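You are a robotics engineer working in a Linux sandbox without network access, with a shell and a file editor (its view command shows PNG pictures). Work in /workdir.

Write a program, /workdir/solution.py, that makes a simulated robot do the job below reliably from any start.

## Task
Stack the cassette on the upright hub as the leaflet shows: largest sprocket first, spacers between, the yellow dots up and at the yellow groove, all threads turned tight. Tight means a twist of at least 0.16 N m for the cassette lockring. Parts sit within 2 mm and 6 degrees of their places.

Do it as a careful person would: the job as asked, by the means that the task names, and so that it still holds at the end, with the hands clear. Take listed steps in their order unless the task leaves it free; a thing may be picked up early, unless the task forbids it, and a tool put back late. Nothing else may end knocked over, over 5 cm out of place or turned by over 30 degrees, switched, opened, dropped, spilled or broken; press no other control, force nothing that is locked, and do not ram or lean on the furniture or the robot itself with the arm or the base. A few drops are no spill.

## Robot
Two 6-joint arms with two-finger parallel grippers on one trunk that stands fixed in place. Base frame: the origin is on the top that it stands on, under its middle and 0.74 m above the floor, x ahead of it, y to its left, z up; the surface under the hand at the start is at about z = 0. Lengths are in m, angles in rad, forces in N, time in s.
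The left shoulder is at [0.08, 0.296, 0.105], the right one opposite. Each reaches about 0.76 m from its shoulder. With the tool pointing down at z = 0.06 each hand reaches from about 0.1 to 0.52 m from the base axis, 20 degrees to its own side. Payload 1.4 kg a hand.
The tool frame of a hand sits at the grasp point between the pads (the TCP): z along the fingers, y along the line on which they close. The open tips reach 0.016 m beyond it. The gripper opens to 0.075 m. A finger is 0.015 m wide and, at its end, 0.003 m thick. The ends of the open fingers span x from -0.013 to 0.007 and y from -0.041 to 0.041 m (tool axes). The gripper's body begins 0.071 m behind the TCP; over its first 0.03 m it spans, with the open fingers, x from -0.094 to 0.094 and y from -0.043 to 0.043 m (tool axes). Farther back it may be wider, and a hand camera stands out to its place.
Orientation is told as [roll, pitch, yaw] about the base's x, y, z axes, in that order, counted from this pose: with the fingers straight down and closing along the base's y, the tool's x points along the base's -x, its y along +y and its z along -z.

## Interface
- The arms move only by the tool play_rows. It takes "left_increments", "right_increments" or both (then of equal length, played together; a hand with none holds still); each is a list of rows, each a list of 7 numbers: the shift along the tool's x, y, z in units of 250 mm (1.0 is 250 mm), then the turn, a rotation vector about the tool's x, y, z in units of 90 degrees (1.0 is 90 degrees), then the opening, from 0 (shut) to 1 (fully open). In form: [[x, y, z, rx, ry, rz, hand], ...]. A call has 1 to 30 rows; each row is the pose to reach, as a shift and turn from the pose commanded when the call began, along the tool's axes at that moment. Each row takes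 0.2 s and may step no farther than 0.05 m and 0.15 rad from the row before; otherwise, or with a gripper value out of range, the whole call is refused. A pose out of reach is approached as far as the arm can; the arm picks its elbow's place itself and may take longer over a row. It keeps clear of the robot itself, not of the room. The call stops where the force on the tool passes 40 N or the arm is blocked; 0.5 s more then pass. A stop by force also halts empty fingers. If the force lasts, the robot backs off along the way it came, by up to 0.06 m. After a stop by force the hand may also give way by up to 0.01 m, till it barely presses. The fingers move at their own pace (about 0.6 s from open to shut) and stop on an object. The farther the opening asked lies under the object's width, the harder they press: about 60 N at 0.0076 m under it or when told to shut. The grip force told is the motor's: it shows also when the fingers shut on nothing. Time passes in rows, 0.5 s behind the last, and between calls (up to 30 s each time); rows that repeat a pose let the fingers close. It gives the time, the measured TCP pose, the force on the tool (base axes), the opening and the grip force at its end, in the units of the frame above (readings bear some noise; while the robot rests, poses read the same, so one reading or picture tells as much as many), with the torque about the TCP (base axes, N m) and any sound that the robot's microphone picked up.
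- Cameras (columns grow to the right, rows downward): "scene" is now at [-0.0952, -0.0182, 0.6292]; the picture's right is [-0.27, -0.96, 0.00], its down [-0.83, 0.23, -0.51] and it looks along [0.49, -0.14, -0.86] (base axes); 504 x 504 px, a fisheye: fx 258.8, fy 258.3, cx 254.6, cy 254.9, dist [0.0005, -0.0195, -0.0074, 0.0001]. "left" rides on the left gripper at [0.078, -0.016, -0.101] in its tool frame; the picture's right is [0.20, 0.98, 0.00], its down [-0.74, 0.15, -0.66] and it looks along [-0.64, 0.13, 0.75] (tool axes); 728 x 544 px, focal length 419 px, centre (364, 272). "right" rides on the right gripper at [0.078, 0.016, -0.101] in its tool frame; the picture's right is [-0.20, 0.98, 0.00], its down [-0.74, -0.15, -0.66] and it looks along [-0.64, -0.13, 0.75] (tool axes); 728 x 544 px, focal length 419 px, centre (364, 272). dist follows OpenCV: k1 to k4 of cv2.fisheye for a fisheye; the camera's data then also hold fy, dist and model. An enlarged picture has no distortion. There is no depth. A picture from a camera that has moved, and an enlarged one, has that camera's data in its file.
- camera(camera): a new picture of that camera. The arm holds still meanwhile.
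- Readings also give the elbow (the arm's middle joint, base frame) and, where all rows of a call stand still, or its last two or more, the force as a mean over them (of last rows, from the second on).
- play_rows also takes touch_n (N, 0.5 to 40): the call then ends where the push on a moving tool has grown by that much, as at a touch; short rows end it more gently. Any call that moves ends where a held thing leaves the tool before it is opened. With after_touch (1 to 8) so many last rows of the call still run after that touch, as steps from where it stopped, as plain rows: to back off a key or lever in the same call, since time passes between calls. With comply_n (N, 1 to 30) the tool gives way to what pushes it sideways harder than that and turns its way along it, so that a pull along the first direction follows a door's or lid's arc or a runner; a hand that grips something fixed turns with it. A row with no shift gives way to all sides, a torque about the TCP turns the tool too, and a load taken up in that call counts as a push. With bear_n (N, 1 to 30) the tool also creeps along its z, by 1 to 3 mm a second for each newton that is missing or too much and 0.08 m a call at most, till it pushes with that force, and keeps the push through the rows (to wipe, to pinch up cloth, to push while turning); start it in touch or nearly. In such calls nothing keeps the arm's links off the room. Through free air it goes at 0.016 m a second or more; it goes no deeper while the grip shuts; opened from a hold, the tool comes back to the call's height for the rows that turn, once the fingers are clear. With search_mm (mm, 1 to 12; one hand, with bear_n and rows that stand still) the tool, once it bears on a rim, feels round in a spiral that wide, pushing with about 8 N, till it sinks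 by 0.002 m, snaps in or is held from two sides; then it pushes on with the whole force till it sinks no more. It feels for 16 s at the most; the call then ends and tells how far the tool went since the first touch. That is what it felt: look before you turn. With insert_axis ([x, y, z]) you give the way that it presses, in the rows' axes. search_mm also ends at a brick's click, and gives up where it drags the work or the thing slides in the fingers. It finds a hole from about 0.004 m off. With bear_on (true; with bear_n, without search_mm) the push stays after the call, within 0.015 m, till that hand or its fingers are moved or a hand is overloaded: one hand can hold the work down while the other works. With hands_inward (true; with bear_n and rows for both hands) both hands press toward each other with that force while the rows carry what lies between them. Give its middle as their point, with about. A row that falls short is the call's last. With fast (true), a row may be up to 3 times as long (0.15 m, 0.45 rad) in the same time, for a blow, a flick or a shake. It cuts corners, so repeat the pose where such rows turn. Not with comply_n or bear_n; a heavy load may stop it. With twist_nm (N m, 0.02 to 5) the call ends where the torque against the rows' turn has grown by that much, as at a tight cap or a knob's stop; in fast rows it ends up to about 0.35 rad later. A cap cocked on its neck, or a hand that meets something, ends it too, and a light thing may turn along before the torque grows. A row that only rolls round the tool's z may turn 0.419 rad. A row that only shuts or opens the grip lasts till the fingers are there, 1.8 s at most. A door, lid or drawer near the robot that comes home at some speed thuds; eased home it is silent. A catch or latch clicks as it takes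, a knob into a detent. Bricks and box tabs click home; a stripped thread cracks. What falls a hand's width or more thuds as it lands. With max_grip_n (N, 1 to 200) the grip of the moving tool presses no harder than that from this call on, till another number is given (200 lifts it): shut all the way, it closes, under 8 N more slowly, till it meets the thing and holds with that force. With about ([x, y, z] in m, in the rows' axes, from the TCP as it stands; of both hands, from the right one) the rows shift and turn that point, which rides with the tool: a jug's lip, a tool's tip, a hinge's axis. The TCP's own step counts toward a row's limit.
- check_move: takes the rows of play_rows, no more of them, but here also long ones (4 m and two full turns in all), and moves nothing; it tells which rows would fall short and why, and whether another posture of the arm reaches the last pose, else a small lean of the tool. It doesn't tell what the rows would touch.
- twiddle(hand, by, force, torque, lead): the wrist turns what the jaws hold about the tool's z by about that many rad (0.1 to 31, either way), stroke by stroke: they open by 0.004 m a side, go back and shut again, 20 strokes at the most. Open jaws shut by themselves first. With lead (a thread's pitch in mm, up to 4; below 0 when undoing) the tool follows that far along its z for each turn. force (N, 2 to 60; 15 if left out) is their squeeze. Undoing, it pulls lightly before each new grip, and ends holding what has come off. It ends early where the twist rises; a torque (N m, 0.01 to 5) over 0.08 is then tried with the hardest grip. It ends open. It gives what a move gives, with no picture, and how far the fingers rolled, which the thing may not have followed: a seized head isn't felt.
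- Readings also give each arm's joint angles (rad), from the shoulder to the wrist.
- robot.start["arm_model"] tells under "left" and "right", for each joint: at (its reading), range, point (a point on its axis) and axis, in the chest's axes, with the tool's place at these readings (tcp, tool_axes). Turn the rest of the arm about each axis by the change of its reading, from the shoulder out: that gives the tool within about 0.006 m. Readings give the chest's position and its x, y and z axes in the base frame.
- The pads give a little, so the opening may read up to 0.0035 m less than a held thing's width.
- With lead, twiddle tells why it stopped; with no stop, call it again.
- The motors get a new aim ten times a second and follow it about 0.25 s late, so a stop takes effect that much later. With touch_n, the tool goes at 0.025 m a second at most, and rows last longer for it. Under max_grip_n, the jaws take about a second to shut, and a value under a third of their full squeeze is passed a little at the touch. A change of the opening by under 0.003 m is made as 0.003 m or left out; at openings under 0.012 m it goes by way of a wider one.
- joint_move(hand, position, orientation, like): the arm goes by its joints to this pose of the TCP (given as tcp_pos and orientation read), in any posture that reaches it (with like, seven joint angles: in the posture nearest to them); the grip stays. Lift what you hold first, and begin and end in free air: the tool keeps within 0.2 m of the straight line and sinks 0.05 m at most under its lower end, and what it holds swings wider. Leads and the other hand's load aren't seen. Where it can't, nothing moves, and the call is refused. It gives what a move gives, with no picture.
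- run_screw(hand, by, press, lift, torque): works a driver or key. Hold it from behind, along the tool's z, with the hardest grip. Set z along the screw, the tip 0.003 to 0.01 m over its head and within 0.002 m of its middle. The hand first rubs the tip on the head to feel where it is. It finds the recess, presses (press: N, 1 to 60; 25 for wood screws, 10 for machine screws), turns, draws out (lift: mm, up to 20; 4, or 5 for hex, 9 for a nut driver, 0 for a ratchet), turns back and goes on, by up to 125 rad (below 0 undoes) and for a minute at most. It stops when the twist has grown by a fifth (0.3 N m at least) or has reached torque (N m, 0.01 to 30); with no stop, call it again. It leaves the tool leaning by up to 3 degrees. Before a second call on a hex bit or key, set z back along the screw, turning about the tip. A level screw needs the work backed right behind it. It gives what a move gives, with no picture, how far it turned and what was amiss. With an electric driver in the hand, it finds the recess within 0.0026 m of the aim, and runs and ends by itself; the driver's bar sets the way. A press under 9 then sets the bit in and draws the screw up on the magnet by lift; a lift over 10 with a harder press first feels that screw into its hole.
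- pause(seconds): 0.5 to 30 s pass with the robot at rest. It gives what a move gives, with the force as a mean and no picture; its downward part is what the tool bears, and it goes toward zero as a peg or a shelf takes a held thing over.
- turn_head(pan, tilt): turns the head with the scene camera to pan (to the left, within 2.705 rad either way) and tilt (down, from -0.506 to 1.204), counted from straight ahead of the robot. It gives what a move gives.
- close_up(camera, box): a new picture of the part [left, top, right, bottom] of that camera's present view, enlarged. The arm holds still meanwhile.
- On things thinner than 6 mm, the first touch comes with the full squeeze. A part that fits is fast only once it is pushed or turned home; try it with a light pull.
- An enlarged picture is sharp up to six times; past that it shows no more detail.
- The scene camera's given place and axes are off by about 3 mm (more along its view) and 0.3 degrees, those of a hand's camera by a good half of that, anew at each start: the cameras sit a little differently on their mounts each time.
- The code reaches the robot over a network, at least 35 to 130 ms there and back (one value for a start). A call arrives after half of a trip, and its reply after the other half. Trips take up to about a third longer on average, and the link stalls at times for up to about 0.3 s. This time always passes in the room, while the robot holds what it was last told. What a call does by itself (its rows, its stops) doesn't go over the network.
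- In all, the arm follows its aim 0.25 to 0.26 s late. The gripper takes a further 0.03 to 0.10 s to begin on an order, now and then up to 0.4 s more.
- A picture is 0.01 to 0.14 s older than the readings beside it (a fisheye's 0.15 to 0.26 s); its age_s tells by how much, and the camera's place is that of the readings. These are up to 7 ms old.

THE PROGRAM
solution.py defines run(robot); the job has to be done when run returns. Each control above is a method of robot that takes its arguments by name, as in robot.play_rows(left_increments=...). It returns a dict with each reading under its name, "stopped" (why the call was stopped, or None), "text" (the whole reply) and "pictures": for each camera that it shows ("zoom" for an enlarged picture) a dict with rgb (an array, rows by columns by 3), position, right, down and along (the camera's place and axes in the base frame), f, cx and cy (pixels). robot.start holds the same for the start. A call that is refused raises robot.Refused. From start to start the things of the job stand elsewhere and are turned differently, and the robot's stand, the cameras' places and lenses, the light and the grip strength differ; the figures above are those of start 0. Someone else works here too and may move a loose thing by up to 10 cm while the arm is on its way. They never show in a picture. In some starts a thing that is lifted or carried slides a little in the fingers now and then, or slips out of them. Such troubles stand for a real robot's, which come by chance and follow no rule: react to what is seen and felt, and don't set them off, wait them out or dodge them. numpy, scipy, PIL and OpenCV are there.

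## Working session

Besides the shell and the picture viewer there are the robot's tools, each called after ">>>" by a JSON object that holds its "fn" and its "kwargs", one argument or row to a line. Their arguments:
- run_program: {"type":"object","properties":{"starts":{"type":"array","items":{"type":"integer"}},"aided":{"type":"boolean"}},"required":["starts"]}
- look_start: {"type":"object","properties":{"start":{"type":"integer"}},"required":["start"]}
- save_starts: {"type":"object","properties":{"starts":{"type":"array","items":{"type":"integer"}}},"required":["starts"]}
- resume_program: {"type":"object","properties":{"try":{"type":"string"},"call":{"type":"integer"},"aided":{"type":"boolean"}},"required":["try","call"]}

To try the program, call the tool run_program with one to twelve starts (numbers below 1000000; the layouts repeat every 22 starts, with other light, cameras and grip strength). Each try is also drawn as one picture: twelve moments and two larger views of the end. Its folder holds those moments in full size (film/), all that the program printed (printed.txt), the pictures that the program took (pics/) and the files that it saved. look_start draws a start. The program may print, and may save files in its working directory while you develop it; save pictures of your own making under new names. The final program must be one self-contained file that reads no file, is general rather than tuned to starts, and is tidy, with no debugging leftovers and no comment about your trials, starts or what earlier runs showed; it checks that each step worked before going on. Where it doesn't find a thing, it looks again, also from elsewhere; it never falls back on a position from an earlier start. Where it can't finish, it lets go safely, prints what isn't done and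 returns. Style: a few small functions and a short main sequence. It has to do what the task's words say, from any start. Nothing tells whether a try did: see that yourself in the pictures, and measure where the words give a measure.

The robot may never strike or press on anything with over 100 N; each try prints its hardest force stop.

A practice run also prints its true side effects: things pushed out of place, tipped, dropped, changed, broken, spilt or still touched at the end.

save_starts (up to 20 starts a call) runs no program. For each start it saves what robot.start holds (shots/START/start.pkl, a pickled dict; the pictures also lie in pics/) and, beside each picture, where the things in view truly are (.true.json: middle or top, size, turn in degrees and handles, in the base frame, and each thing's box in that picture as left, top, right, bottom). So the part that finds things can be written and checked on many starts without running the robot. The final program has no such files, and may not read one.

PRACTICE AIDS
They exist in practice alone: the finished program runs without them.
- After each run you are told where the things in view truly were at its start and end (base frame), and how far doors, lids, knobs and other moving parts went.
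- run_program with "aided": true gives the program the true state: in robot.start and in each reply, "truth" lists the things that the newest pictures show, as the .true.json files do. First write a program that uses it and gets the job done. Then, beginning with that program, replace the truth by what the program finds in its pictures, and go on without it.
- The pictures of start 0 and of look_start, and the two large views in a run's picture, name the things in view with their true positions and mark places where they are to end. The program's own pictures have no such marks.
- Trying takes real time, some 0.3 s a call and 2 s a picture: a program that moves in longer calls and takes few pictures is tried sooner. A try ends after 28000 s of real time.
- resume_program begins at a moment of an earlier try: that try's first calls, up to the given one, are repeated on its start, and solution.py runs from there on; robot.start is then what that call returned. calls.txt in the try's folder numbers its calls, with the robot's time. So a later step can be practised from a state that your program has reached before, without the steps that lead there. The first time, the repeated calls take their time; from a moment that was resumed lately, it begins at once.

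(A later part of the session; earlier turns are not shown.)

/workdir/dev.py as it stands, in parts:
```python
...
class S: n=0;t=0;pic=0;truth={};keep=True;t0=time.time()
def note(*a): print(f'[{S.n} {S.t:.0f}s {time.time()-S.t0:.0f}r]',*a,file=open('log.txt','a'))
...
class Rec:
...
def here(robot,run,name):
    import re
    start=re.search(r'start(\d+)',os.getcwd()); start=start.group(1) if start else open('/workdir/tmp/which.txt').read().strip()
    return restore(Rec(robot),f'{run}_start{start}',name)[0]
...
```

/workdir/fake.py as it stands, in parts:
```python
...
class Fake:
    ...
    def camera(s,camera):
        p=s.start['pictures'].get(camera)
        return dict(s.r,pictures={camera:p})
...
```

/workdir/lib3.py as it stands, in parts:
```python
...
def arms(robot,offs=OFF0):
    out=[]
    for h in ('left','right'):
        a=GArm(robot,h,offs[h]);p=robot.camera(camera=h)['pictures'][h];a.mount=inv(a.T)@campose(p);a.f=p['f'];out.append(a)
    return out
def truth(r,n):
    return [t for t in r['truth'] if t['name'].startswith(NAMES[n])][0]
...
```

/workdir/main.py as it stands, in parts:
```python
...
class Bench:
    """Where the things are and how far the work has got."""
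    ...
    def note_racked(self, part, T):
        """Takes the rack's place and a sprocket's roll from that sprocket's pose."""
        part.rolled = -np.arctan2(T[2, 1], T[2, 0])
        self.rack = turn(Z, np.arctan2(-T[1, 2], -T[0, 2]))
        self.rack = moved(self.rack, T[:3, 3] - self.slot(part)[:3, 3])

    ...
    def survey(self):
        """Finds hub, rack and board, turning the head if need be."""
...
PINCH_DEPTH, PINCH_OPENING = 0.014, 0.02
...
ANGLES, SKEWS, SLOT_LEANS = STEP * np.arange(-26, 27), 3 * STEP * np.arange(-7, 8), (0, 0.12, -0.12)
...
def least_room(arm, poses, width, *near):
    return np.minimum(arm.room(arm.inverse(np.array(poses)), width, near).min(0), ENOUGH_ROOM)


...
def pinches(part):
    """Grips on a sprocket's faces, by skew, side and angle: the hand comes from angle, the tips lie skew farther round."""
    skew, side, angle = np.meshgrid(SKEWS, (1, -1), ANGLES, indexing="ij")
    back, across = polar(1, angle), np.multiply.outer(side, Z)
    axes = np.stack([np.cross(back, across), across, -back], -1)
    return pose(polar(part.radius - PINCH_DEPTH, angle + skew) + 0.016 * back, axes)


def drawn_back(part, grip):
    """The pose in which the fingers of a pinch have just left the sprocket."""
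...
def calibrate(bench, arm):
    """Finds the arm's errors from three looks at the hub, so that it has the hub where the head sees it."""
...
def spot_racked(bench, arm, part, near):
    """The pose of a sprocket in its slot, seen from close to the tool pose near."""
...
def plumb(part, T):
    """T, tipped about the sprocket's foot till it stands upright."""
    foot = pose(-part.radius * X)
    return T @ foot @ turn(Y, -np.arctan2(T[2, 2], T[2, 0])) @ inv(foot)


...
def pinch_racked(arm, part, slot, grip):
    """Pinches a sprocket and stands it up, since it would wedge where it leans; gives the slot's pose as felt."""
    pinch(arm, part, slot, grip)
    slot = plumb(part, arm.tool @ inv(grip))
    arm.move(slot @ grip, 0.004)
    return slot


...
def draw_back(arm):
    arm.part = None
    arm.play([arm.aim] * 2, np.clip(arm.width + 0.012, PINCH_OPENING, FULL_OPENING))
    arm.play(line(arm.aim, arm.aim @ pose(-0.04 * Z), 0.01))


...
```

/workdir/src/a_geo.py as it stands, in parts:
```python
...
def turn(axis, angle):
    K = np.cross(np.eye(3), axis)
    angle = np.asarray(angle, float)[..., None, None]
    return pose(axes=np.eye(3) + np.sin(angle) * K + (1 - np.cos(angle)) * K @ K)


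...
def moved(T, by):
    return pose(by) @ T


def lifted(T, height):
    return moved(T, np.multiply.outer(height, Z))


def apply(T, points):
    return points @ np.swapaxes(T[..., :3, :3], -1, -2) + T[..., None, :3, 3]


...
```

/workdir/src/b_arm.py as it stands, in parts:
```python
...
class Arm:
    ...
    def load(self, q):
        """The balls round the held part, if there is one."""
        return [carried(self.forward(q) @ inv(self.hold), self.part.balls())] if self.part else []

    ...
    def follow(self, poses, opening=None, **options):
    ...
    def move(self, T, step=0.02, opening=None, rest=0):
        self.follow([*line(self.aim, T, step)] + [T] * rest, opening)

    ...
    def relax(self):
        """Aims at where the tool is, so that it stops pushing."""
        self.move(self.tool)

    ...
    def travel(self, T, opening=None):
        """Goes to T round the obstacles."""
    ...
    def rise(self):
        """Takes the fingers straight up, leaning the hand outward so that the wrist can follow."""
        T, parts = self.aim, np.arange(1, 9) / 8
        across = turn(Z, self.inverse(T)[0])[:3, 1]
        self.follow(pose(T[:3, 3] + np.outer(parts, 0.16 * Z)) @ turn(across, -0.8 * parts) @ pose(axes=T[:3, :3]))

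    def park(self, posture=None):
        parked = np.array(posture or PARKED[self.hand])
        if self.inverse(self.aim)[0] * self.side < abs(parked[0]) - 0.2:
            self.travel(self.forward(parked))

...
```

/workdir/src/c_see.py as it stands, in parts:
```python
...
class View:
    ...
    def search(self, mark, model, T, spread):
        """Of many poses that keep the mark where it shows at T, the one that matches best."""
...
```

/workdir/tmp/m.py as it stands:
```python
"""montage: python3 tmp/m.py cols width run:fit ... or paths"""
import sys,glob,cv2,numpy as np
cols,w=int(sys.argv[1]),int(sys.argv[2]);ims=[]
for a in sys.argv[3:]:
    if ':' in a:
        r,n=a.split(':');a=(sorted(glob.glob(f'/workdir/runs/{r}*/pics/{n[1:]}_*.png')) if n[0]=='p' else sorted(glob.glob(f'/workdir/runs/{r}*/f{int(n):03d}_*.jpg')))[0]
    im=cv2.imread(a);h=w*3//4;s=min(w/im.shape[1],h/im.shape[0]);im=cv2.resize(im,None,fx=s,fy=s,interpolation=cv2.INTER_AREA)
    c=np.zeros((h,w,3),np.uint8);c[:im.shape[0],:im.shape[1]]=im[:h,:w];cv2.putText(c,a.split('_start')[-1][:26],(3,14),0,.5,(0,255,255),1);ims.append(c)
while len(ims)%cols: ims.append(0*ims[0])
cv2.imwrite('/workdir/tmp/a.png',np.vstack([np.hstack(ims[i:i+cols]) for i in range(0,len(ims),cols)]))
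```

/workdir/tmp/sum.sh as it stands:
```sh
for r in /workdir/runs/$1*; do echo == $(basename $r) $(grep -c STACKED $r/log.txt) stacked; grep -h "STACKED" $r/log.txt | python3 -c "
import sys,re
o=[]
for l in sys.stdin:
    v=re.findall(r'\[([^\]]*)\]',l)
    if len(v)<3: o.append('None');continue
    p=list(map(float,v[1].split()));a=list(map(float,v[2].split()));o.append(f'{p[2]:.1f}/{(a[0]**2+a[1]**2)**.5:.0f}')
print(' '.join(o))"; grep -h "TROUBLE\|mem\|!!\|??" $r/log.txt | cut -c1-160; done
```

```bash
cd /workdir; bash tmp/sum.sh 063 | cut -c1-150 | awk '{k=$0; sub(/^\[[^]]*\]/,"",k); if(k==p){n++}else{if(n)print "   (x"n+1")"; print; n=0}; p=k}' | head -90
```

```text
== 063_start312 20 stacked
0.1/0 0.7/0 1.1/2 1.0/0 -0.2/0 0.4/0 -0.2/1 0.9/0 -0.4/0 0.4/0 -0.5/0 0.3/0 -0.7/0 0.1/0 -0.3/1 -0.7/0 -0.7/1 -0.6/1 -0.6/1 -1.4/0
[98 209s 213r]   ?? trouble ('the left hand touches something',) ['settle', 'lift_from_slot', 'fetch_racked']
[902 1732s 2571r]   !! play_rows stopped in row 4 (right hand): the torque grew by the amount asked; the commanded pose is now the measured one []
[912 1744s 2623r]   !! play_rows stopped in row 3 (right hand): the torque grew by the amount asked; the commanded pose is now the measured one []
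[918 1754s 2640r] mem 356 cpu 156.509853787
== 063_start317 18 stacked
-0.1/0 0.8/1 0.1/0 0.8/1 -0.2/0 0.7/1 -0.1/0 0.7/1 -0.3/0 0.3/1 -0.1/0 -0.0/1 -0.4/0 0.2/1 -0.3/0 -0.0/0 -0.4/1 -0.5/0
[577 1312s 1661r]   ?? trouble ('the fingers have missed the 11 tooth sprocket',) ['grip_edges', 'fetch_flat']
[608 1354s 1707r]   ?? trouble ('the 11 tooth sprocket is not seen in its place',) ['spot_flat', 'grip_edges', 'fetch_flat']
   (x3)
[672 1432s 1795r]   !! ['right hand out of reach, approached as far as the arm can: row 3 (row 3: joint 4 at its end (1 is at the shoulder); short by 
[699 1464s 1833r]   ?? trouble ('the 11 tooth sprocket is not seen in its place',) ['spot_flat', 'grip_edges', 'fetch_flat']
[699 1464s 1833r] TROUBLE the 11 tooth sprocket is not seen in its place ['stack', 'fetch', 'fetch_flat', 'grip_edges', 'spot_flat']
[703 1469s 1837r]   !! ['right hand out of reach, approached as far as the arm can: row 1 (row 1: joint 4 at its end (1 is at the shoulder); short by 
[704 1470s 1837r] mem 325 cpu 157.935733183
== 063_start319 20 stacked
0.3/0 0.6/1 1.2/5 0.9/1 -0.9/0 0.7/1 -0.6/0 0.5/1 -0.6/1 0.7/1 -0.5/0 0.4/1 -0.7/1 0.1/1 -0.3/1 -0.4/1 -0.5/1 -0.4/1 -0.7/1 -1.3/1
[832 1650s 2775r]   !! play_rows stopped in row 10 (right hand): the torque grew by the amount asked; the commanded pose is now the measured one []
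[842 1662s 2828r]   !! play_rows stopped in row 3 (right hand): the torque grew by the amount asked; the commanded pose is now the measured one []
[849 1675s 2847r] mem 247 cpu 162.814348789
== 063_start321 20 stacked
-0.7/0 0.2/1 -0.3/1 0.1/1 -0.0/0 0.1/1 -0.7/0 0.1/1 -0.6/0 0.0/1 -0.5/0 0.1/1 -0.8/1 -0.5/1 -0.6/0 -0.4/1 -0.6/0 -0.8/0 -0.9/0 -1.3/0
[58 132s 131r]   ?? trouble ('the right hand touches something',) ['settle', 'lift_from_slot', 'fetch_racked']
   (x4)
[938 1817s 2554r]   !! play_rows stopped in row 7 (right hand): the torque grew by the amount asked; the commanded pose is now the measured one []
[947 1829s 2611r]   !! play_rows stopped in row 3 (right hand): the torque grew by the amount asked; the commanded pose is now the measured one []
[954 1840s 2630r] mem 375 cpu 179.231569261
== 063_start323 6 stacked
-0.5/0 0.5/0 1.3/4 0.8/0 -0.4/1 0.8/0
[287 653s 707r]   !! ["left hand out of reach, approached as far as the arm can: row 6 (row 6: the arm would meet the robot's body; short by 0.007 m a
[288 654s 709r]   ?? trouble ('the left arm was held up',) ['follow', 'move', 'put_on_pinched', 'put_on']
== 063_start324 2 stacked
0.6/0 1.5/1
[100 246s 237r]   !! play_rows stopped in row 18 (right hand): the held thing left the tool; the commanded pose is now the measured one ['heard: thud'
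[132 278s 286r]   ?? trouble ('the fingers have missed the 32 tooth sprocket',) ['grip_edges', 'fetch_flat']
   (x3)
[251 428s 460r]   ?? trouble ('the right hand touches something',) ['settle', 'grip_edges', 'fetch_flat']
[253 430s 464r]   ?? trouble ('the fingers have missed the 32 tooth sprocket',) ['grip_edges', 'fetch_flat']
   (x2)
[295 484s 532r] TROUBLE the fingers have missed the 32 tooth sprocket ['stack', 'fetch', 'fetch_flat', 'grip_edges']
[299 489s 537r] mem 371 cpu 69.556534617
== 063_start326 20 stacked
-0.2/0 0.2/1 -0.4/1 0.7/1 -0.8/0 0.2/0 -0.7/0 0.6/0 -0.5/0 0.5/0 -0.4/1 0.3/0 -0.6/1 -0.5/0 -0.3/0 -0.4/0 -0.6/0 -0.2/0 -0.6/0 -1.3/1
[340 744s 843r]   ?? trouble ('the hub is not seen',) ['find_hub_again', 'watchers', 'put_on_pinched', 'put_on']
[516 1106s 1219r]   !! ["right hand out of reach, approached as far as the arm can: row 5 (row 5: the arm would meet the robot's body; short by 0.004 
[517 1107s 1220r]   ?? trouble ('the right arm was held up',) ['follow', 'grip_edges', 'fetch_flat']
[843 1654s 3065r]   !! play_rows stopped in row 8 (right hand): the torque grew by the amount asked; the commanded pose is now the measured one []
[853 1667s 3122r]   !! play_rows stopped in row 3 (right hand): the torque grew by the amount asked; the commanded pose is now the measured one []
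[859 1677s 3139r] mem 323 cpu 148.604335543
== 063_start331 2 stacked
0.4/0 0.4/0
[112 266s 251r]   !! play_rows stopped in row 5 (left hand): the held thing left the tool; the commanded pose is now the measured one []
[133 286s 292r]   ?? trouble ('the 32 tooth sprocket is not seen in the rack',) ['spot_racked', 'fetch_racked', 'fetch', 'stack']
   (x4)
[223 393s 454r]   !! ['right hand out of reach, approached as far as the arm can: row 3 (row 3: joint 4 at its end (1 is at the shoulder); short by 0.
[250 423s 505r]   ?? trouble ('the 32 tooth sprocket is not seen in the rack',) ['spot_racked', 'fetch_racked', 'fetch', 'stack']
[250 423s 505r] TROUBLE the 32 tooth sprocket is not seen in the rack ['stack', 'fetch', 'fetch_racked', 'spot_racked']
[254 429s 509r]   !! ['right hand out of reach, approached as far as the arm can: row 1 (row 1: joint 4 at its end (1 is at the shoulder); short by 0.
[255 430s 510r] mem 381 cpu 79.261764357
== 063_start332 20 stacked
-0.9/0 -0.1/1 0.5/4 0.1/1 -0.4/0 0.3/1 -0.6/0 0.1/1 -0.1/0 -0.1/1 -0.6/0 0.2/1 -0.8/1 0.1/1 -0.7/0 -0.2/0 -0.4/0 -0.4/0 -0.4/0 -1.0/0
[612 1289s 1641r]   ?? trouble ('the lockring does not catch its thread',) ['start_thread', 'put_on', 'stack']
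[822 1630s 2604r]   !! play_rows stopped in row 15 (right hand): the torque grew by the amount asked; the commanded pose is now the measured one []
[831 1642s 2613r]   !! play_rows stopped in row 3 (right hand): the torque grew by the amount asked; the commanded pose is now the measured one []
[838 1654s 2621r] mem 241 cpu 141.975362357
== 063_start333 20 stacked
0.2/0 0.7/0 -0.3/1 0.8/0 -0.3/0 0.4/0 -0.6/0 0.6/0 -0.5/0 0.4/0 -0.6/0 0.5/0 -0.9/0 0.1/0 -0.2/1 -0.1/1 -0.3/1 -0.5/1 -0.5/1 -1.2/0
[590 1270s 1885r]   ?? trouble ('the 11 tooth sprocket does not go on the hub',) ['put_on_by_edge', 'put_on', 'stack', 'stack']
[771 1596s 2558r]   !! play_rows stopped in row 17 (right hand): the torque grew by the amount asked; the commanded pose is now the measured one []
[780 1607s 2622r]   !! play_rows stopped in row 3 (right hand): the torque grew by the amount asked; the commanded pose is now the measured one []
[787 1620s 2649r] mem 253 cpu 143.665304943
```

```bash
cd /workdir && for s in 324 331; do echo == $s; grep -n "" runs/063_start$s/log.txt | sed -n '/CHECKPOINT 2/,/loose/p' | cut -d: -f2- | cut -c1-200 | grep -v " f0.. find_loose"; done; grep -n "^ *9[6-9]\|^ *10[01]" runs/063_start324/calls.txt | cut -c1-260
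```

```text
== 324
[89 220s 212r] CHECKPOINT 2 call 89
[89 220s 212r] plan 32 right from -10 tip 80 side 1 turn 0 rolled 0.0 0.4
[92 229s 219r] f021 <genexpr> share 0.78 off [-0.8 -0.8 -0.6] [-0.1  2.2 -1.6] at [ 336.6 -171.    73.6]
[92 229s 220r] f022 <genexpr> share 0.78 off [-0.8 -0.8 -0.6] [-0.1  2.2 -1.6] at [ 336.6 -171.    73.6]
[92 229s 220r] plan 32 right from -10 tip 80 side 1 turn 0 rolled -1.6 0.3
[96 238s 227r] pinch right P [ 327.4 -123.6   98.1] lag [ 0.1 -0.2 -0. ] [-0.  -0.1  0. ] F [0.3, 1.5, -0.2] w 0.8 49.7
[97 239s 228r] pinch_racked right P [ 324.3 -123.5   98.8] lag [0.3 0.8 0.6] [0.3 0.2 0.1] F [3.9, 2.2, 2.1] w 0.8 49.9
[99 241s 232r] lift_from_slot right P [ 323.  -124.4  120.9] lag [-1.2 -0.1 -1.1] [ 0.1  0.4 -0. ] F [1.3, 1.2, 0.0] w 0.8 50.3
[100 246s 237r]   !! play_rows stopped in row 18 (right hand): the held thing left the tool; the commanded pose is now the measured one ['heard: thud']
== 331
[97 238s 221r] CHECKPOINT 2 call 97
[97 238s 221r] plan 32 left from 70 tip 70 side -1 turn -55 rolled 0.0 0.4
[99 246s 228r] f023 <genexpr> share 0.74 off [-5.7  9.2 -3.5] [-1.9  1.4  0.3] at [288.9 -40.   72.2]
[99 246s 229r] f024 <genexpr> share 0.75 off [-5.7  9.2 -3.5] [-1.9  1.4  0.3] at [288.9 -40.   72.2]
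[99 246s 229r] plan 32 left from -5 tip 70 side -1 turn 0 rolled 0.3 0.3
[104 257s 239r] pinch left P [285.    7.9 106.4] lag [-0.2  0.2  0.1] [-0.   0.1  0. ] F [-0.1, 0.7, 0.2] w 0.7 60.4
[105 258s 241r] pinch_racked left P [282.    7.3 106.3] lag [ 0.5 -0.5 -0.1] [-0.2  0.  -0.3] F [1.7, -3.4, 2.0] w 0.7 60.2
[111 263s 248r] lift_from_slot left P [269.    6.5 127.8] lag [ 0.1  0.5 -0.8] [ 0.2  0.1 -0. ] F [1.3, -2.7, 0.5] w 0.7 60.2
[112 266s 251r]   !! play_rows stopped in row 5 (left hand): the held thing left the tool; the commanded pose is now the measured one []
96:96 238.1 s play_rows
97:97 238.9 s play_rows
98:98 240.6 s play_rows
99:99 241.4 s play_rows
100:100 246.4 s play_rows
101:101 251.7 s play_rows
```

```bash
cd /workdir && for s in 312 321; do echo == $s; grep -B5 -A1 "touches something" runs/063_start$s/log.txt | cut -c1-190 | head -34; done
```

```text
== 312
[88 195s 196r] f021 <genexpr> share 0.7 off [-2.8  3.9  1.8] [-2.6  0.1  0.8] at [387.8 -42.5  82.1]
[88 195s 197r] f022 <genexpr> share 0.7 off [-2.8  3.9  1.8] [-2.6  0.1  0.8] at [387.8 -42.4  82.1]
[88 195s 197r] plan 36 left from 15 tip 105 side 1 turn 0 rolled 65.4 0.3
[94 205s 205r] pinch left P [420.   11.8  81.7] lag [-0.   0.2 -0.3] [ 0.1  0.1 -0.2] F [-1.1, 1.4, 0.5] w 1.1 52.2
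[95 205s 206r] pinch_racked left P [421.9  10.9  82.2] lag [-0.3  0.6  0.4] [0.2 0.2 0. ] F [-4.1, 2.7, 0.1] w 1.1 51.4
[98 209s 213r]   ?? trouble ('the left hand touches something',) ['settle', 'lift_from_slot', 'fetch_racked']
[109 231s 235r] f023 find_loose share 0.27 off [ 1.2 -2.8 -3.8] [-0.6  1.5 -0.1] at [ 156.2 -457.8    0.2]
== 321
[43 112s 113r] f013 <genexpr> share 0.84 off [ 0.6 -0.6  3.1] [0. 0. 0.] at [470.3 112.3  87.2]
[43 112s 114r] f014 <genexpr> share 0.84 off [ 0.6 -0.6  3.1] [0. 0. 0.] at [470.3 112.3  87.2]
[43 112s 114r] plan 36 right from -25 tip -85 side 1 turn 0 rolled -30.2 0.3
[55 129s 126r] pinch right P [448.2  47.8 106.3] lag [ 0.3 -1.5  0.3] [-0.  -0.1 -0.1] F [1.1, 0.5, 2.1] w 0.6 54.1
[56 130s 127r] pinch_racked right P [448.6  47.2 105.9] lag [ 0.1 -0.5 -0.4] [-0.1 -0.2  0. ] F [-2.2, -0.8, 0.2] w 0.6 54.0
[58 132s 131r]   ?? trouble ('the right hand touches something',) ['settle', 'lift_from_slot', 'fetch_racked']
[70 156s 152r] f015 find_loose share 0.31 off [1.3 1.2 1.4] [ 0.8 -3.1  1.2] at [ 259.3 -504.7    5.4]
--
[90 177s 192r] f033 <genexpr> share 0.87 off [ 2.5 -2.6 -1.3] [0.4 0.4 0.4] at [468.  109.   87.3]
[90 177s 192r] f034 <genexpr> share 0.87 off [ 2.5 -2.6 -1.3] [0.4 0.4 0.4] at [468.  109.   87.3]
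[90 177s 192r] plan 36 right from -25 tip -85 side 1 turn 0 rolled -29.8 0.2
[99 192s 202r] pinch right P [444.9  44.4 110.5] lag [ 0.5 -0.7  0.1] [-0.  -0.1 -0.2] F [-0.2, 1.0, -0.2] w 1.0 53.8
[100 192s 203r] pinch_racked right P [445.2  44.  110.5] lag [ 0.3 -0.4 -0.1] [0.  0.1 0. ] F [0.0, -0.9, -0.3] w 1.0 53.7
[102 195s 208r]   ?? trouble ('the right hand touches something',) ['settle', 'lift_from_slot', 'fetch_racked']
[113 217s 229r] f035 find_loose share 0.31 off [0.8 2.4 2.7] [ 0.6 -2.7  1.3] at [ 258.7 -503.6    6.7]
--
[133 236s 267r] f053 <genexpr> share 0.81 off [ 1.2 -0.8 -2.9] [-0.4  2.3  1.1] at [469.1 103.7  87.1]
[133 236s 268r] f054 <genexpr> share 0.81 off [ 1.2 -0.8 -2.9] [-0.4  2.3  1.1] at [469.1 103.7  87.1]
[133 236s 268r] plan 36 right from -25 tip -85 side 1 turn 0 rolled -28.7 0.2
[139 249s 280r] pinch right P [445.2  39.1 107. ] lag [ 0.7 -0.7  0.2] [0.1 0.1 0. ] F [0.0, 0.2, -0.1] w 1.0 54.4
[140 249s 281r] pinch_racked right P [442.1  40.7 107.3] lag [0.9 0.1 0.2] [ 0.4  0.7 -0. ] F [6.2, 4.7, 3.2] w 1.0 53.6
[142 252s 285r]   ?? trouble ('the right hand touches something',) ['settle', 'lift_from_slot', 'fetch_racked']
[154 277s 311r] f055 find_loose share 0.3 off [0.4 2.1 2. ] [ 0.2 -1.4  0.9] at [ 258.3 -503.9    6. ]
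--
[174 296s 348r] f073 <genexpr> share 0.83 off [ 1.8 -3.  -2.7] [ 0.2 -0.3 -0.7] at [464.1 101.6  86.6]
[174 296s 349r] f074 <genexpr> share 0.83 off [ 1.8 -3.  -2.7] [ 0.2 -0.3 -0.7] at [464.2 101.6  86.6]
[174 296s 349r] plan 36 right from -25 tip -85 side 1 turn 0 rolled -29.4 0.2
[180 309s 357r] pinch right P [439.7  39.  106.6] lag [ 0.5 -0.9 -0.1] [-0.   0.1 -0. ] F [-2.0, -1.5, -1.9] w 0.6 53.6
[181 309s 358r] pinch_racked right P [440.8  38.6 106.7] lag [ 0.7 -0.2  0.1] [-0.1  0.1 -0.1] F [-1.7, -2.0, -1.4] w 0.6 53.3
[183 312s 362r]   ?? trouble ('the right hand touches something',) ['settle', 'lift_from_slot', 'fetch_racked']
[194 335s 383r] f075 find_loose share 0.3 off [0.3 1.6 2.7] [ 0.5 -2.2  1.1] at [ 258.3 -503.4    6.7]
```

```bash
cd /workdir && cat > tmp/pinchstat.py <<'E'
import glob,re,sys,numpy as np
f=lambda s:np.array(s.replace(',',' ').split(),float)
rows=[]
for r in sorted(sum([glob.glob(f'/workdir/runs/{x}_*') for x in sys.argv[1:]],[])):
    cur=None
    for l in open(r+'/log.txt'):
        m=re.search(r'plan (\d+) (\w+) from (-?\d+) tip (-?\d+) side (-?\d+) turn (-?\d+) rolled (-?[\d.]+)',l)
        if m: plan=m.groups()
        v=re.findall(r'\[([^\]]*)\]',l)
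        if 'pinch_racked' in l and ' P ' in l: p0=f(v[1]);c0=int(v[0].split()[0])
        if 'lift_from_slot' in l and ' P ' in l:
            w,g=map(float,re.search(r' w ([\d.]+) ([\d.]+)',l).groups());mv=f(v[1])-p0
            cur=dict(run=r.split('/')[-1].replace('_start',':'),t=int(plan[0]),fr=int(plan[2]),tip=int(plan[3]),rolled=float(plan[6]),w=w,g=g,lean=np.hypot(*mv[:2])>5,calls=int(v[0].split()[0])-c0)
        if cur and ('grip change' in l or 'left the tool' in l):
            if 'grip change' in l:
                a=np.radians(cur['tip']-cur['rolled']);d=f(v[1]);cur.update(out=-(d[0]*np.cos(a)+d[1]*np.sin(a)),tan=-d[0]*np.sin(a)+d[1]*np.cos(a),yaw=f(v[2])[2])
            else: cur.update(out=99,tan=0,yaw=0)
            rows.append(cur);cur=None
for t in (36,32,28,24,21,18,16):
    R=[x for x in rows if x['t']==t];o=np.array([x['out'] for x in R if x['out']<90]);print(t,len(R),'out mean',o.mean().round(1),'sd',o.std().round(1),'w',np.percentile([x['w'] for x in R],[10,50,90]))
for x in rows:
    if x['t']>=28 and (abs(x['out'])>3 or abs(x['yaw'])>2.5 or x['w']<0.85 or x['calls']>2): print(x['run'],x['t'],'from',x['fr'],'tip',x['tip'],'w',x['w'],x['g'],'lean'*int(x['lean']),'calls',x['calls'],'out %.1f tan %.1f yaw %.1f'%(x['out'],x['tan'],x['yaw']))
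E
python3 tmp/pinchstat.py 045 062 063
```

```text
36 30 out mean 0.0 sd 1.8 w [0.99 1.05 1.2 ]
32 19 out mean -0.4 sd 1.8 w [0.78 1.   1.2 ]
28 17 out mean 0.9 sd 2.2 w [0.8 1.  1.1]
24 17 out mean 0.4 sd 2.0 w [0.86 1.   1.2 ]
21 16 out mean 1.4 sd 1.9 w [0.55 0.7  0.95]
18 16 out mean 0.9 sd 1.2 w [0.6  0.7  0.85]
16 16 out mean 1.5 sd 1.8 w [0.6  0.7  0.95]
045:245 32 from 20 tip 5 w 1.2 52.0 lean calls 2 out 1.7 tan -4.8 yaw 4.6
045:245 28 from -5 tip -5 w 1.0 52.2 lean calls 1 out 6.5 tan 8.2 yaw -1.7
045:248 32 from 10 tip -5 w 0.9 55.7  calls 1 out 3.7 tan -0.3 yaw 0.9
045:252 28 from 5 tip 5 w 0.8 57.9  calls 1 out 0.9 tan 0.9 yaw 1.3
045:254 36 from -10 tip 65 w 1.0 55.2 lean calls 2 out 99.0 tan 0.0 yaw 0.0
045:256 36 from 20 tip 65 w 1.2 54.0 lean calls 3 out 2.3 tan -2.6 yaw 2.1
045:257 36 from -55 tip -10 w 1.1 58.1  calls 5 out 0.3 tan 0.4 yaw -1.1
045:257 32 from -35 tip -35 w 0.7 57.7  calls 3 out 0.9 tan 0.1 yaw 0.1
045:260 32 from 20 tip 35 w 1.0 50.3 lean calls 3 out 0.6 tan 1.0 yaw 0.4
045:260 28 from 20 tip -10 w 1.0 49.5 lean calls 3 out 1.0 tan -0.8 yaw 0.8
045:262 32 from -5 tip 55 w 1.0 55.1  calls 1 out -3.0 tan 5.5 yaw -0.5
062:302 36 from -5 tip 85 w 1.2 49.5  calls 2 out 2.1 tan 6.8 yaw -4.2
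062:310 36 from -35 tip -50 w 0.9 53.0 lean calls 4 out 4.1 tan -13.6 yaw 6.5
063:312 36 from 15 tip 105 w 1.1 51.9 lean calls 3 out 0.9 tan 1.9 yaw 0.4
063:312 32 from 35 tip -25 w 1.1 52.4  calls 2 out -0.8 tan -1.8 yaw 2.8
063:319 36 from -55 tip -10 w 1.1 58.1  calls 4 out -1.4 tan 2.1 yaw -1.4
063:319 32 from -5 tip 10 w 1.2 57.5 lean calls 1 out -0.8 tan 5.5 yaw -2.8
063:319 28 from -5 tip -5 w 0.8 58.1  calls 2 out 1.7 tan 2.8 yaw -0.1
063:321 32 from -10 tip 65 w 1.0 53.5 lean calls 3 out -2.4 tan -0.1 yaw -0.7
063:321 28 from -10 tip -70 w 1.0 54.1  calls 1 out 3.4 tan 2.3 yaw 0.2
063:323 36 from 0 tip 45 w 1.0 58.3 lean calls 2 out -0.3 tan 10.2 yaw -3.9
063:323 28 from -25 tip -25 w 0.8 58.2  calls 1 out 3.0 tan 0.7 yaw 0.8
063:324 32 from -10 tip 80 w 0.8 50.3  calls 2 out 99.0 tan 0.0 yaw 0.0
063:326 36 from 40 tip 25 w 1.0 50.0  calls 2 out -3.7 tan -1.8 yaw 0.6
063:331 36 from -5 tip 85 w 1.1 60.3  calls 1 out -3.0 tan 6.4 yaw -3.2
063:331 32 from -5 tip 70 w 0.7 60.2 lean calls 6 out 99.0 tan 0.0 yaw 0.0
063:332 36 from -5 tip 85 w 1.0 53.1 lean calls 3 out 0.3 tan 3.7 yaw 0.3
063:333 28 from -5 tip -20 w 0.7 52.2  calls 1 out 3.0 tan 3.6 yaw 0.6
```

```bash
cd /workdir
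echo 324 > tmp/which.txt; cat > solution.py <<'E'
import sys; sys.path.insert(0,'/workdir')
from dev import *
def mid(b,arm,part):
    b.robot.pause(seconds=0.5);b.robot.camera(camera='scene')
    t=S.truth['thirty two tooth sprocket'];p=np.array(t.get('middle'))
    return apply(inv(arm.tool),p[None])[0]*1000
def run(robot):
    b=here(robot,'063','2');S.keep=False
    part=b.parts[2];arm=b.arms[1]
    for depth,fr,tip in [(.026,-10,80),(.02,-10,80),(.026,-5,40),(.02,-5,40),(.026,30,-60),(.02,30,-60),(.014,-5,40),(.014,-10,70),(.014,-10,80)]:
        main.PINCH_DEPTH=depth
        G=pinches(part);grip=G[int(round((tip-fr)/15))+7,0,int(round(fr/5))+26]
        slot=b.slot(part)
        r=least_room(arm,[slot@grip,slot@drawn_back(part,grip),lifted(slot,0.03)@grip],PINCH_OPENING,part.name)
        if r<0.003:
            grip=G[int(round((tip-fr)/15))+7,1,int(round(fr/5))+26];r=least_room(arm,[slot@grip,slot@drawn_back(part,grip),lifted(slot,0.03)@grip],PINCH_OPENING,part.name)
        if r<0.003: note('skip',depth,fr,tip,r);continue
        seen=spot_racked(b,arm,part,slot@drawn_back(part,grip));b.note_racked(part,seen)
        slot=pinch_racked(arm,part,seen@turn(Z,-part.rolled),grip)
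        m0=mid(b,arm,part);w0=arm.width
        arm.move(lifted(slot,0.008)@grip,0.004,rest=1);m1=mid(b,arm,part)
        for _ in range(2):
            arm.follow([lifted(slot,h)@grip for h in [0.014,0.005]*12])
        arm.move(lifted(slot,0.008)@grip,0.004,rest=1)
        m2=mid(b,arm,part)
        note('RES',depth,fr,tip,'w',round(w0*1000,2),round(arm.width*1000,2),'m0',m0.round(1),'lift',(m1-m0).round(1),'shake',(m2-m0).round(1),'F',arm.reply['right_wrist_force'])
        arm.move(slot@grip,0.004,rest=1);arm.grip(PINCH_OPENING);arm.move(slot@drawn_back(part,grip),0.012)
E
```

```text
(no output)
```

>>> {"fn": "resume_program", "kwargs": {
  "try": "063_start324",
  "call": 89,
  "aided": true
}}

```text
start 324: the program crashed; ended at 240 s after 11 calls; force stops 0; side effects: cs cog is still touched; picture: runs/064_start324/film.png
truly, at the start (base frame, m): thirty six tooth sprocket middle [0.382, -0.173, 0.086], turned 102.0 degrees; thirty two tooth sprocket middle [0.345, -0.181, 0.078], turned 102.0 degrees; twenty eight tooth sprocket middle [0.307, -0.189, 0.07], turned 102.0 degrees; twenty four tooth sprocket middle [0.27, -0.197, 0.062], turned 102.0 degrees; twenty one tooth sprocket middle [0.232, -0.206, 0.056], turned 102.0 degrees; eighteen tooth sprocket middle [0.195, -0.214, 0.05], turned 102.0 degrees; sixteen tooth sprocket middle [0.158, -0.222, 0.046], turned 102.0 degrees; fourteen tooth sprocket middle [0.129, -0.539, 0.025], turned -115.0 degrees; twelve tooth sprocket middle [0.091, -0.621, 0.025], turned -115.0 degrees; eleven tooth sprocket middle [0.055, -0.698, 0.026], turned -115.0 degrees; cassette lockring middle [0.02, -0.775, 0.025], turned -115.0 degrees; pedal leaflet middle [0.549, 0.275, 0.133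], turned -90.0 degrees; sprocket board middle [0.269, -0.197, 0.014], turned -78.0 degrees; red pedal body middle [0.375, 0.525, 0.06], turned -90.0 degrees; left pedal board middle [0.28, 0.525, 0.021], turned -90.0 degrees; red pedal body middle [0.375, 0.025, 0.06], turned -90.0 degrees
truly, at the end (base frame, m): thirty two tooth sprocket middle [0.343, -0.182, 0.078], turned 102.0 degrees; twenty eight tooth sprocket middle [0.307, -0.189, 0.07], turned 102.0 degrees; twenty four tooth sprocket middle [0.27, -0.197, 0.062], turned 102.0 degrees; twenty one tooth sprocket middle [0.232, -0.206, 0.057], turned 102.0 degrees; eighteen tooth sprocket middle [0.195, -0.214, 0.051], turned 102.0 degrees; sixteen tooth sprocket middle [0.158, -0.222, 0.047], turned 102.0 degrees; fourteen tooth sprocket middle [0.129, -0.539, 0.025], turned -115.0 degrees; twelve tooth sprocket middle [0.091, -0.621, 0.025], turned -115.0 degrees; sprocket spacer middle [0.102, -0.791, 0.027], turned -115.0 degrees; eleven tooth sprocket middle [0.055, -0.698, 0.026], turned -115.0 degrees; cassette lockring middle [0.02, -0.775, 0.025], turned -115.0 degrees; sprocket board middle [0.269, -0.197, 0.014], turned -78.0 degrees; bronze sleeve middle [0.3, 0.025, 0.053], turned -90.0 degrees; red pedal body middle [0.375, 0.025, 0.06], turned -90.0 degrees; dust cap middle [0.235, -0.005, 0.022], turned -90.0 degrees; right pedal board middle [0.28, 0.025, 0.021], turned -90.0 degrees
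Traceback (most recent call last):
  File "solution.py", line 20, in run
    m0=mid(b,arm,part);w0=arm.width
  File "solution.py", line 6, in mid
    return apply(inv(arm.tool),p[None])[0]*1000
           ~~~~~^^^^^^^^^^^^^^^^^^^^^^^
  File "/workdir/main.py", line 65, in apply
    return points @ np.swapaxes(T[..., :3, :3], -1, -2) + T[..., None, :3, 3]
           ~~~~~~~^~~~~~~~~~~~~~~~~~~~~~~~~~~~~~~~~~~~~
ValueError: matmul: Input operand 1 has a mismatch in its core dimension 0, with gufunc signature (n?,k),(k,m?)->(n?,m?) (size 3 is different from 1)
```

```bash
cd /workdir && grep -h "RES\|skip\|!!\|??" runs/064*/log.txt | cut -c1-200
```

```text
(no output)
```

```bash
cd /workdir && python3 -c "
import json,glob
d=json.load(open(glob.glob('shots/16/pics/*scene*.true.json')[0]));print(json.dumps(d)[:700])"
```

```text
{"time_s": 0.0, "things": [{"name": "thirty six tooth sprocket", "centre": [0.382, -0.173, 0.086], "size": [0.149, 0.149, 0.002], "yaw": 102.0, "tilt": 89, "foot_top_z": [0.012, 0.161], "box": [123, 274, 164, 326]}, {"name": "thirty two tooth sprocket", "centre": [0.345, -0.181, 0.078], "size": [0.133, 0.133, 0.002], "yaw": 102.0, "tilt": 89, "foot_top_z": [0.012, 0.145], "box": [135, 284, 171, 331]}, {"name": "twenty eight tooth sprocket", "centre": [0.307, -0.189, 0.07], "size": [0.117, 0.117, 0.002], "yaw": 102.0, "tilt": 89, "foot_top_z": [0.012, 0.129], "box": [149, 293, 181, 336]}, {"name": "twenty four tooth sprocket", "centre": [0.27, -0.197, 0.062], "size": [0.101, 0.101, 0.002], "y
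```

```bash
cd /workdir && sed -i "s/t.get('middle')/t['centre']/" solution.py
```

```text
(no output)
```

>>> {"fn": "resume_program", "kwargs": {
  "try": "063_start324",
  "call": 89,
  "aided": true
}}

```text
start 324: the program crashed; ended at 406 s after 112 calls; force stops 0; side effects: cs cog is still touched; picture: runs/065_start324/film.png
truly, at the start (base frame, m): thirty six tooth sprocket middle [0.382, -0.173, 0.086], turned 102.0 degrees; thirty two tooth sprocket middle [0.345, -0.181, 0.078], turned 102.0 degrees; twenty eight tooth sprocket middle [0.307, -0.189, 0.07], turned 102.0 degrees; twenty four tooth sprocket middle [0.27, -0.197, 0.062], turned 102.0 degrees; twenty one tooth sprocket middle [0.232, -0.206, 0.056], turned 102.0 degrees; eighteen tooth sprocket middle [0.195, -0.214, 0.05], turned 102.0 degrees; sixteen tooth sprocket middle [0.158, -0.222, 0.046], turned 102.0 degrees; fourteen tooth sprocket middle [0.129, -0.539, 0.025], turned -115.0 degrees; twelve tooth sprocket middle [0.091, -0.621, 0.025], turned -115.0 degrees; eleven tooth sprocket middle [0.055, -0.698, 0.026], turned -115.0 degrees; cassette lockring middle [0.02, -0.775, 0.025], turned -115.0 degrees; pedal leaflet middle [0.549, 0.275, 0.133], turned -90.0 degrees; sprocket board middle [0.269, -0.197, 0.014], turned -78.0 degrees; red pedal body middle [0.375, 0.525, 0.06], turned -90.0 degrees; left pedal board middle [0.28, 0.525, 0.021], turned -90.0 degrees; red pedal body middle [0.375, 0.025, 0.06], turned -90.0 degrees
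truly, at the end (base frame, m): thirty six tooth sprocket middle [0.26, -0.435, 0.126], turned -90.0 degrees; thirty two tooth sprocket middle [0.343, -0.179, 0.079], turned 102.0 degrees; twenty eight tooth sprocket middle [0.308, -0.189, 0.07], turned 102.0 degrees; twenty four tooth sprocket middle [0.269, -0.198, 0.063], turned 102.0 degrees; twenty one tooth sprocket middle [0.232, -0.205, 0.057], turned 102.0 degrees; eighteen tooth sprocket middle [0.195, -0.214, 0.051], turned 102.0 degrees; sixteen tooth sprocket middle [0.158, -0.222, 0.047], turned 102.0 degrees; fourteen tooth sprocket middle [0.129, -0.539, 0.025], turned -115.0 degrees; twelve tooth sprocket middle [0.091, -0.621, 0.025], turned -115.0 degrees; sprocket spacer middle [0.102, -0.791, 0.027], turned -115.0 degrees; eleven tooth sprocket middle [0.055, -0.698, 0.026], turned -115.0 degrees; cassette lockring middle [0.02, -0.775, 0.025], turned -115.0 degrees; sprocket board middle [0.269, -0.197, 0.014], turned -78.0 degrees; red pedal body middle [0.375, 0.025, 0.06], turned -90.0 degrees; bronze sleeve middle [0.3, 0.025, 0.053], turned -90.0 degrees; dust cap middle [0.235, -0.005, 0.022], turned -90.0 degrees
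Traceback (most recent call last):
  File "solution.py", line 19, in run
    slot=pinch_racked(arm,part,seen@turn(Z,-part.rolled),grip)
  File "/workdir/dev.py", line 66, in g
    t=time.time();r=f(*a,**k)
                    ~^^^^^^^^
  File "/workdir/main.py", line 1209, in pinch_racked
    pinch(arm, part, slot, grip)
    ~~~~~^^^^^^^^^^^^^^^^^^^^^^^
  File "/workdir/dev.py", line 66, in g
    t=time.time();r=f(*a,**k)
                    ~^^^^^^^^
  File "/workdir/main.py", line 1204, in pinch
    raise Trouble(f"the fingers have missed {part.name}")
main.Trouble: the fingers have missed the 32 tooth sprocket
```

```bash
cd /workdir && grep -h "RES\|skip\|!!\|??" runs/065*/log.txt | cut -c1-200
```

```text
[108 255s 36r] RES 0.026 -10 80 w 0.4 0.4 m0 [51.7 -6.1 10. ] lift [ 0.5 -0.5 -0. ] shake [ 0.1 -0.8  0.1] F [-0.5, 0.6, -1.6]
[128 289s 72r] RES 0.02 -10 80 w 0.8 0.8 m0 [56.7 -6.4  9.3] lift [0.4 0.2 0.6] shake [1.5 0.2 0.1] F [0.2, -0.5, -1.5]
[148 321s 110r] RES 0.026 -5 40 w 1.2 1.2 m0 [40.6 -5.6 40. ] lift [-0.   0.1  0. ] shake [-3.1 -0.3  4.5] F [-0.2, 0.4, -1.1]
[168 353s 149r] RES 0.02 -5 40 w 1.2 1.2 m0 [44.4 -5.8 42.8] lift [0.2 0.1 0.5] shake [ 0.6 -0.4  0.3] F [-0.4, 0.3, -0.3]
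[189 388s 189r] RES 0.026 30 -60 w 0.8 0.8 m0 [-27.8  -6.9  18.1] lift [-0.4  0.1  0.2] shake [-0.6 -0.2  0.5] F [0.1, 0.3, -1.2]
[201 406s 203r]   ?? trouble ('the fingers have missed the 32 tooth sprocket',) ['pinch', 'pinch_racked', 'run', '<module>']
```

```bash
cd /workdir && cat > solution.py <<'E'
import sys; sys.path.insert(0,'/workdir')
from dev import *
def run(robot):
    b=here(robot,'063','2');S.keep=False
    part=b.parts[2];arm=b.arms[1]
    def G(depth,fr,tip):
        main.PINCH_DEPTH=depth
        return pinches(part)[int(round((tip-fr)/15))+7,0,int(round(fr/5))+26]
    slot=b.slot(part)
    seen=spot_racked(b,arm,part,slot@drawn_back(part,G(.014,-10,80)));b.note_racked(part,seen)
    slot=seen@turn(Z,-part.rolled);note('RES rolled',np.degrees(part.rolled))
    for fr,tip in [(-10,80),(-20,70),(-30,60),(-40,50),(0,45),(-10,35),(20,20),(35,35),(50,50)]:
        grip=G(.014,fr,tip)
        r=least_room(arm,[slot@grip,slot@drawn_back(part,grip),slot@G(.03,fr,tip)],PINCH_OPENING,part.name)
        if r<0.003: note('skip',fr,tip,r);continue
        arm.travel(slot@drawn_back(part,grip),PINCH_OPENING);ws=[]
        for depth in (.006,.009,.012,.015,.018,.022,.026,.03):
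            T=slot@G(depth,fr,tip)
            arm.move(T,0.012,opening=0.012,rest=1);arm.grip(0);ws.append(round(arm.width*1000,1));arm.grip(0.012)
        note('RES',fr,tip,ws)
        arm.move(slot@drawn_back(part,grip),0.012)
E
```

```text
(no output)
```

>>> {"fn": "resume_program", "kwargs": {
  "try": "063_start324",
  "call": 89
}}

```text
start 324: the program ran to its end; ended at 425 s after 159 calls; force stops 0; side effects: none; picture: runs/066_start324/film.png
truly, at the start (base frame, m): thirty six tooth sprocket middle [0.382, -0.173, 0.086], turned 102.0 degrees; thirty two tooth sprocket middle [0.345, -0.181, 0.078], turned 102.0 degrees; twenty eight tooth sprocket middle [0.307, -0.189, 0.07], turned 102.0 degrees; twenty four tooth sprocket middle [0.27, -0.197, 0.062], turned 102.0 degrees; twenty one tooth sprocket middle [0.232, -0.206, 0.056], turned 102.0 degrees; eighteen tooth sprocket middle [0.195, -0.214, 0.05], turned 102.0 degrees; sixteen tooth sprocket middle [0.158, -0.222, 0.046], turned 102.0 degrees; fourteen tooth sprocket middle [0.129, -0.539, 0.025], turned -115.0 degrees; twelve tooth sprocket middle [0.091, -0.621, 0.025], turned -115.0 degrees; eleven tooth sprocket middle [0.055, -0.698, 0.026], turned -115.0 degrees; cassette lockring middle [0.02, -0.775, 0.025], turned -115.0 degrees; pedal leaflet middle [0.549, 0.275, 0.133], turned -90.0 degrees; sprocket board middle [0.269, -0.197, 0.014], turned -78.0 degrees; red pedal body middle [0.375, 0.525, 0.06], turned -90.0 degrees; left pedal board middle [0.28, 0.525, 0.021], turned -90.0 degrees; red pedal body middle [0.375, 0.025, 0.06], turned -90.0 degrees
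truly, at the end (base frame, m): thirty six tooth sprocket middle [0.26, -0.435, 0.126], turned -90.0 degrees; thirty two tooth sprocket middle [0.345, -0.18, 0.078], turned 102.0 degrees; twenty eight tooth sprocket middle [0.308, -0.189, 0.07], turned 102.0 degrees; twenty four tooth sprocket middle [0.27, -0.197, 0.062], turned 102.0 degrees; twenty one tooth sprocket middle [0.232, -0.205, 0.057], turned 102.0 degrees; eighteen tooth sprocket middle [0.195, -0.213, 0.051], turned 102.0 degrees; sixteen tooth sprocket middle [0.157, -0.221, 0.047], turned 102.0 degrees; fourteen tooth sprocket middle [0.129, -0.539, 0.025], turned -115.0 degrees; twelve tooth sprocket middle [0.091, -0.621, 0.025], turned -115.0 degrees; sprocket spacer middle [0.102, -0.791, 0.027], turned -115.0 degrees; eleven tooth sprocket middle [0.055, -0.698, 0.026], turned -115.0 degrees; cassette lockring middle [0.02, -0.775, 0.025], turned -115.0 degrees; amber reflector middle [0.3, -0.027, 0.039], turned -90.0 degrees; sprocket board middle [0.269, -0.197, 0.014], turned -78.0 degrees; red pedal body middle [0.375, 0.025, 0.06], turned -90.0 degrees; bronze sleeve middle [0.3, 0.025, 0.053], turned -90.0 degrees
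```

```bash
cd /workdir && grep -h "RES\|skip\|!!\|??" runs/066*/log.txt | cut -c1-200; python3 tmp/m.py 1 1000 066_start324:21
```

```text
[92 229s 6r] RES rolled -1.2654609293089552
[117 262s 36r] RES -10 80 [0.8, 1.2, 0.8, 0.8, 1.2, 0.8, 0.4, 0.0]
[143 294s 70r] RES -20 70 [0.8, 0.8, 0.8, 0.8, 0.8, 0.8, 0.8, 0.4]
[169 327s 103r] RES -30 60 [1.2, 1.2, 1.2, 1.2, 1.2, 1.2, 0.8, 0.8]
[195 359s 139r] RES -40 50 [0.8, 0.8, 0.8, 1.2, 1.2, 0.8, 0.8, 0.8]
[221 392s 172r] RES 0 45 [0.4, 0.8, 1.2, 1.2, 0.8, 1.2, 1.2, 0.8]
[247 424s 202r] RES -10 35 [0.8, 1.2, 1.2, 1.2, 1.2, 1.2, 0.8, 0.8]
[248 425s 203r] skip 20 20 -0.01
[248 425s 203r] skip 35 35 -0.01
[248 425s 203r] skip 50 50 -0.01
```

View /workdir/tmp/a.png

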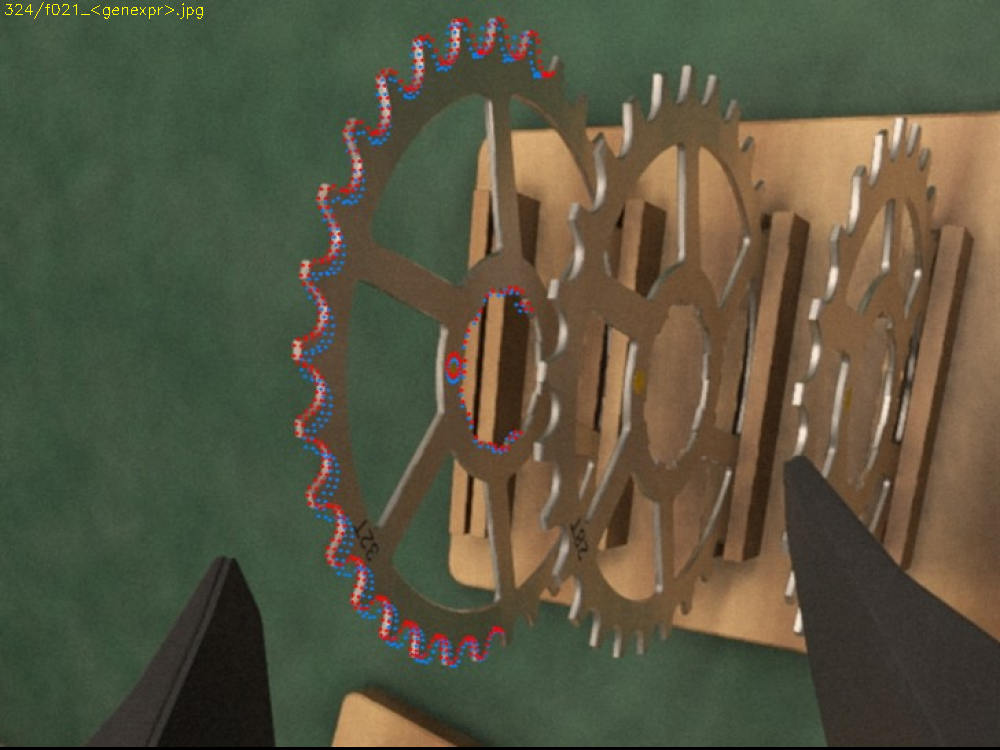

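```bash
cd /workdir && cat > solution.py <<'E'
import sys; sys.path.insert(0,'/workdir')
from dev import *
import time
def truth(b,arm):
    b.robot.camera(camera=arm.hand);return np.array(S.truth['thirty six tooth sprocket']['centre'])
def run(robot):
    b=Bench(Rec(robot));S.keep=False;rng=np.random.default_rng(int(robot.start['left_tcp_pos'][0]*1e4))
    for arm in b.arms: arm.rise()
    b.survey();part=b.parts[0];slot=b.slot(part)
    def options(arm):
        main.PINCH_DEPTH=.018;G=pinches(part);r=least_room(arm,[slot@G,slot@drawn_back(part,G),lifted(slot,.014)@G],PINCH_OPENING,part.name)
        tip=ANGLES+SKEWS[:,None,None]+0*r
        return np.argwhere((r>0.012)&(abs(tip)>0.85)&(abs(tip)<1.75))
    arm=max(b.arms,key=lambda a:len(options(a)));arm.other.park();calibrate(b,arm);opts=options(arm)
    G=pinches(part);seen=spot_racked(b,arm,part,slot@drawn_back(part,G[tuple(opts[0])]));b.note_racked(part,seen)
    base=plumb(part,seen@turn(Z,-part.rolled));slot=base;t0=truth(b,arm);opts=options(arm);now=t0
    for k in range(10):
        skew=rng.choice(np.unique(opts[:,0]));o=tuple(rng.choice(opts[opts[:,0]==skew]))
        for j,(depth,force) in enumerate([(rng.choice([.010,.014,.018,.022]),f) for f in rng.permutation([20,35,200])]):
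            main.PINCH_DEPTH=depth;grip=pinches(part)[o];d=now-t0;side=base[:3,1]
            slot=moved(base,side*(d@side))
            try:
                if j==0: arm.travel(slot@drawn_back(part,grip),PINCH_OPENING)
                arm.move(slot@grip,0.012,opening=PINCH_OPENING,rest=1);arm.grip(0,max_grip_n=force);arm.relax();arm.grip(0);w=arm.width;g=arm.reply[arm.hand+'_gripper_force']
                m0=apply(inv(arm.tool),truth(b,arm)[None])[0];T=arm.tool
                arm.follow([lifted(T,h) for h in [.005,.01,.015,.015]+[.017,.011]*13]);arm.follow([lifted(T,h) for h in [.017,.011]*8+[.015]*3])
                up=(arm.tool-T)[2,3];m1=apply(inv(arm.tool),truth(b,arm)[None])[0]
                c=grip[:3,:3]@(m1-m0)*1000;a=ANGLES[o[2]]+SKEWS[o[0]]
                note('RES',round(depth*1000),force,round(np.degrees(SKEWS[o[0]])),round(np.degrees(a)),1-2*o[1],round(w*1000,1),round(arm.width*1000,1),g,round(up*1000,1),round(-c[0],1),round(-(c[0]*np.cos(a)+c[1]*np.sin(a)),1))
                arm.move(T,0.004,rest=1);arm.grip(PINCH_OPENING,max_grip_n=200);now=truth(b,arm) if norm(c)>3 else now
                if j==2: arm.move(slot@drawn_back(part,grip),0.012)
            except Trouble: draw_back(arm);break
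E
```

```text
(no output)
```

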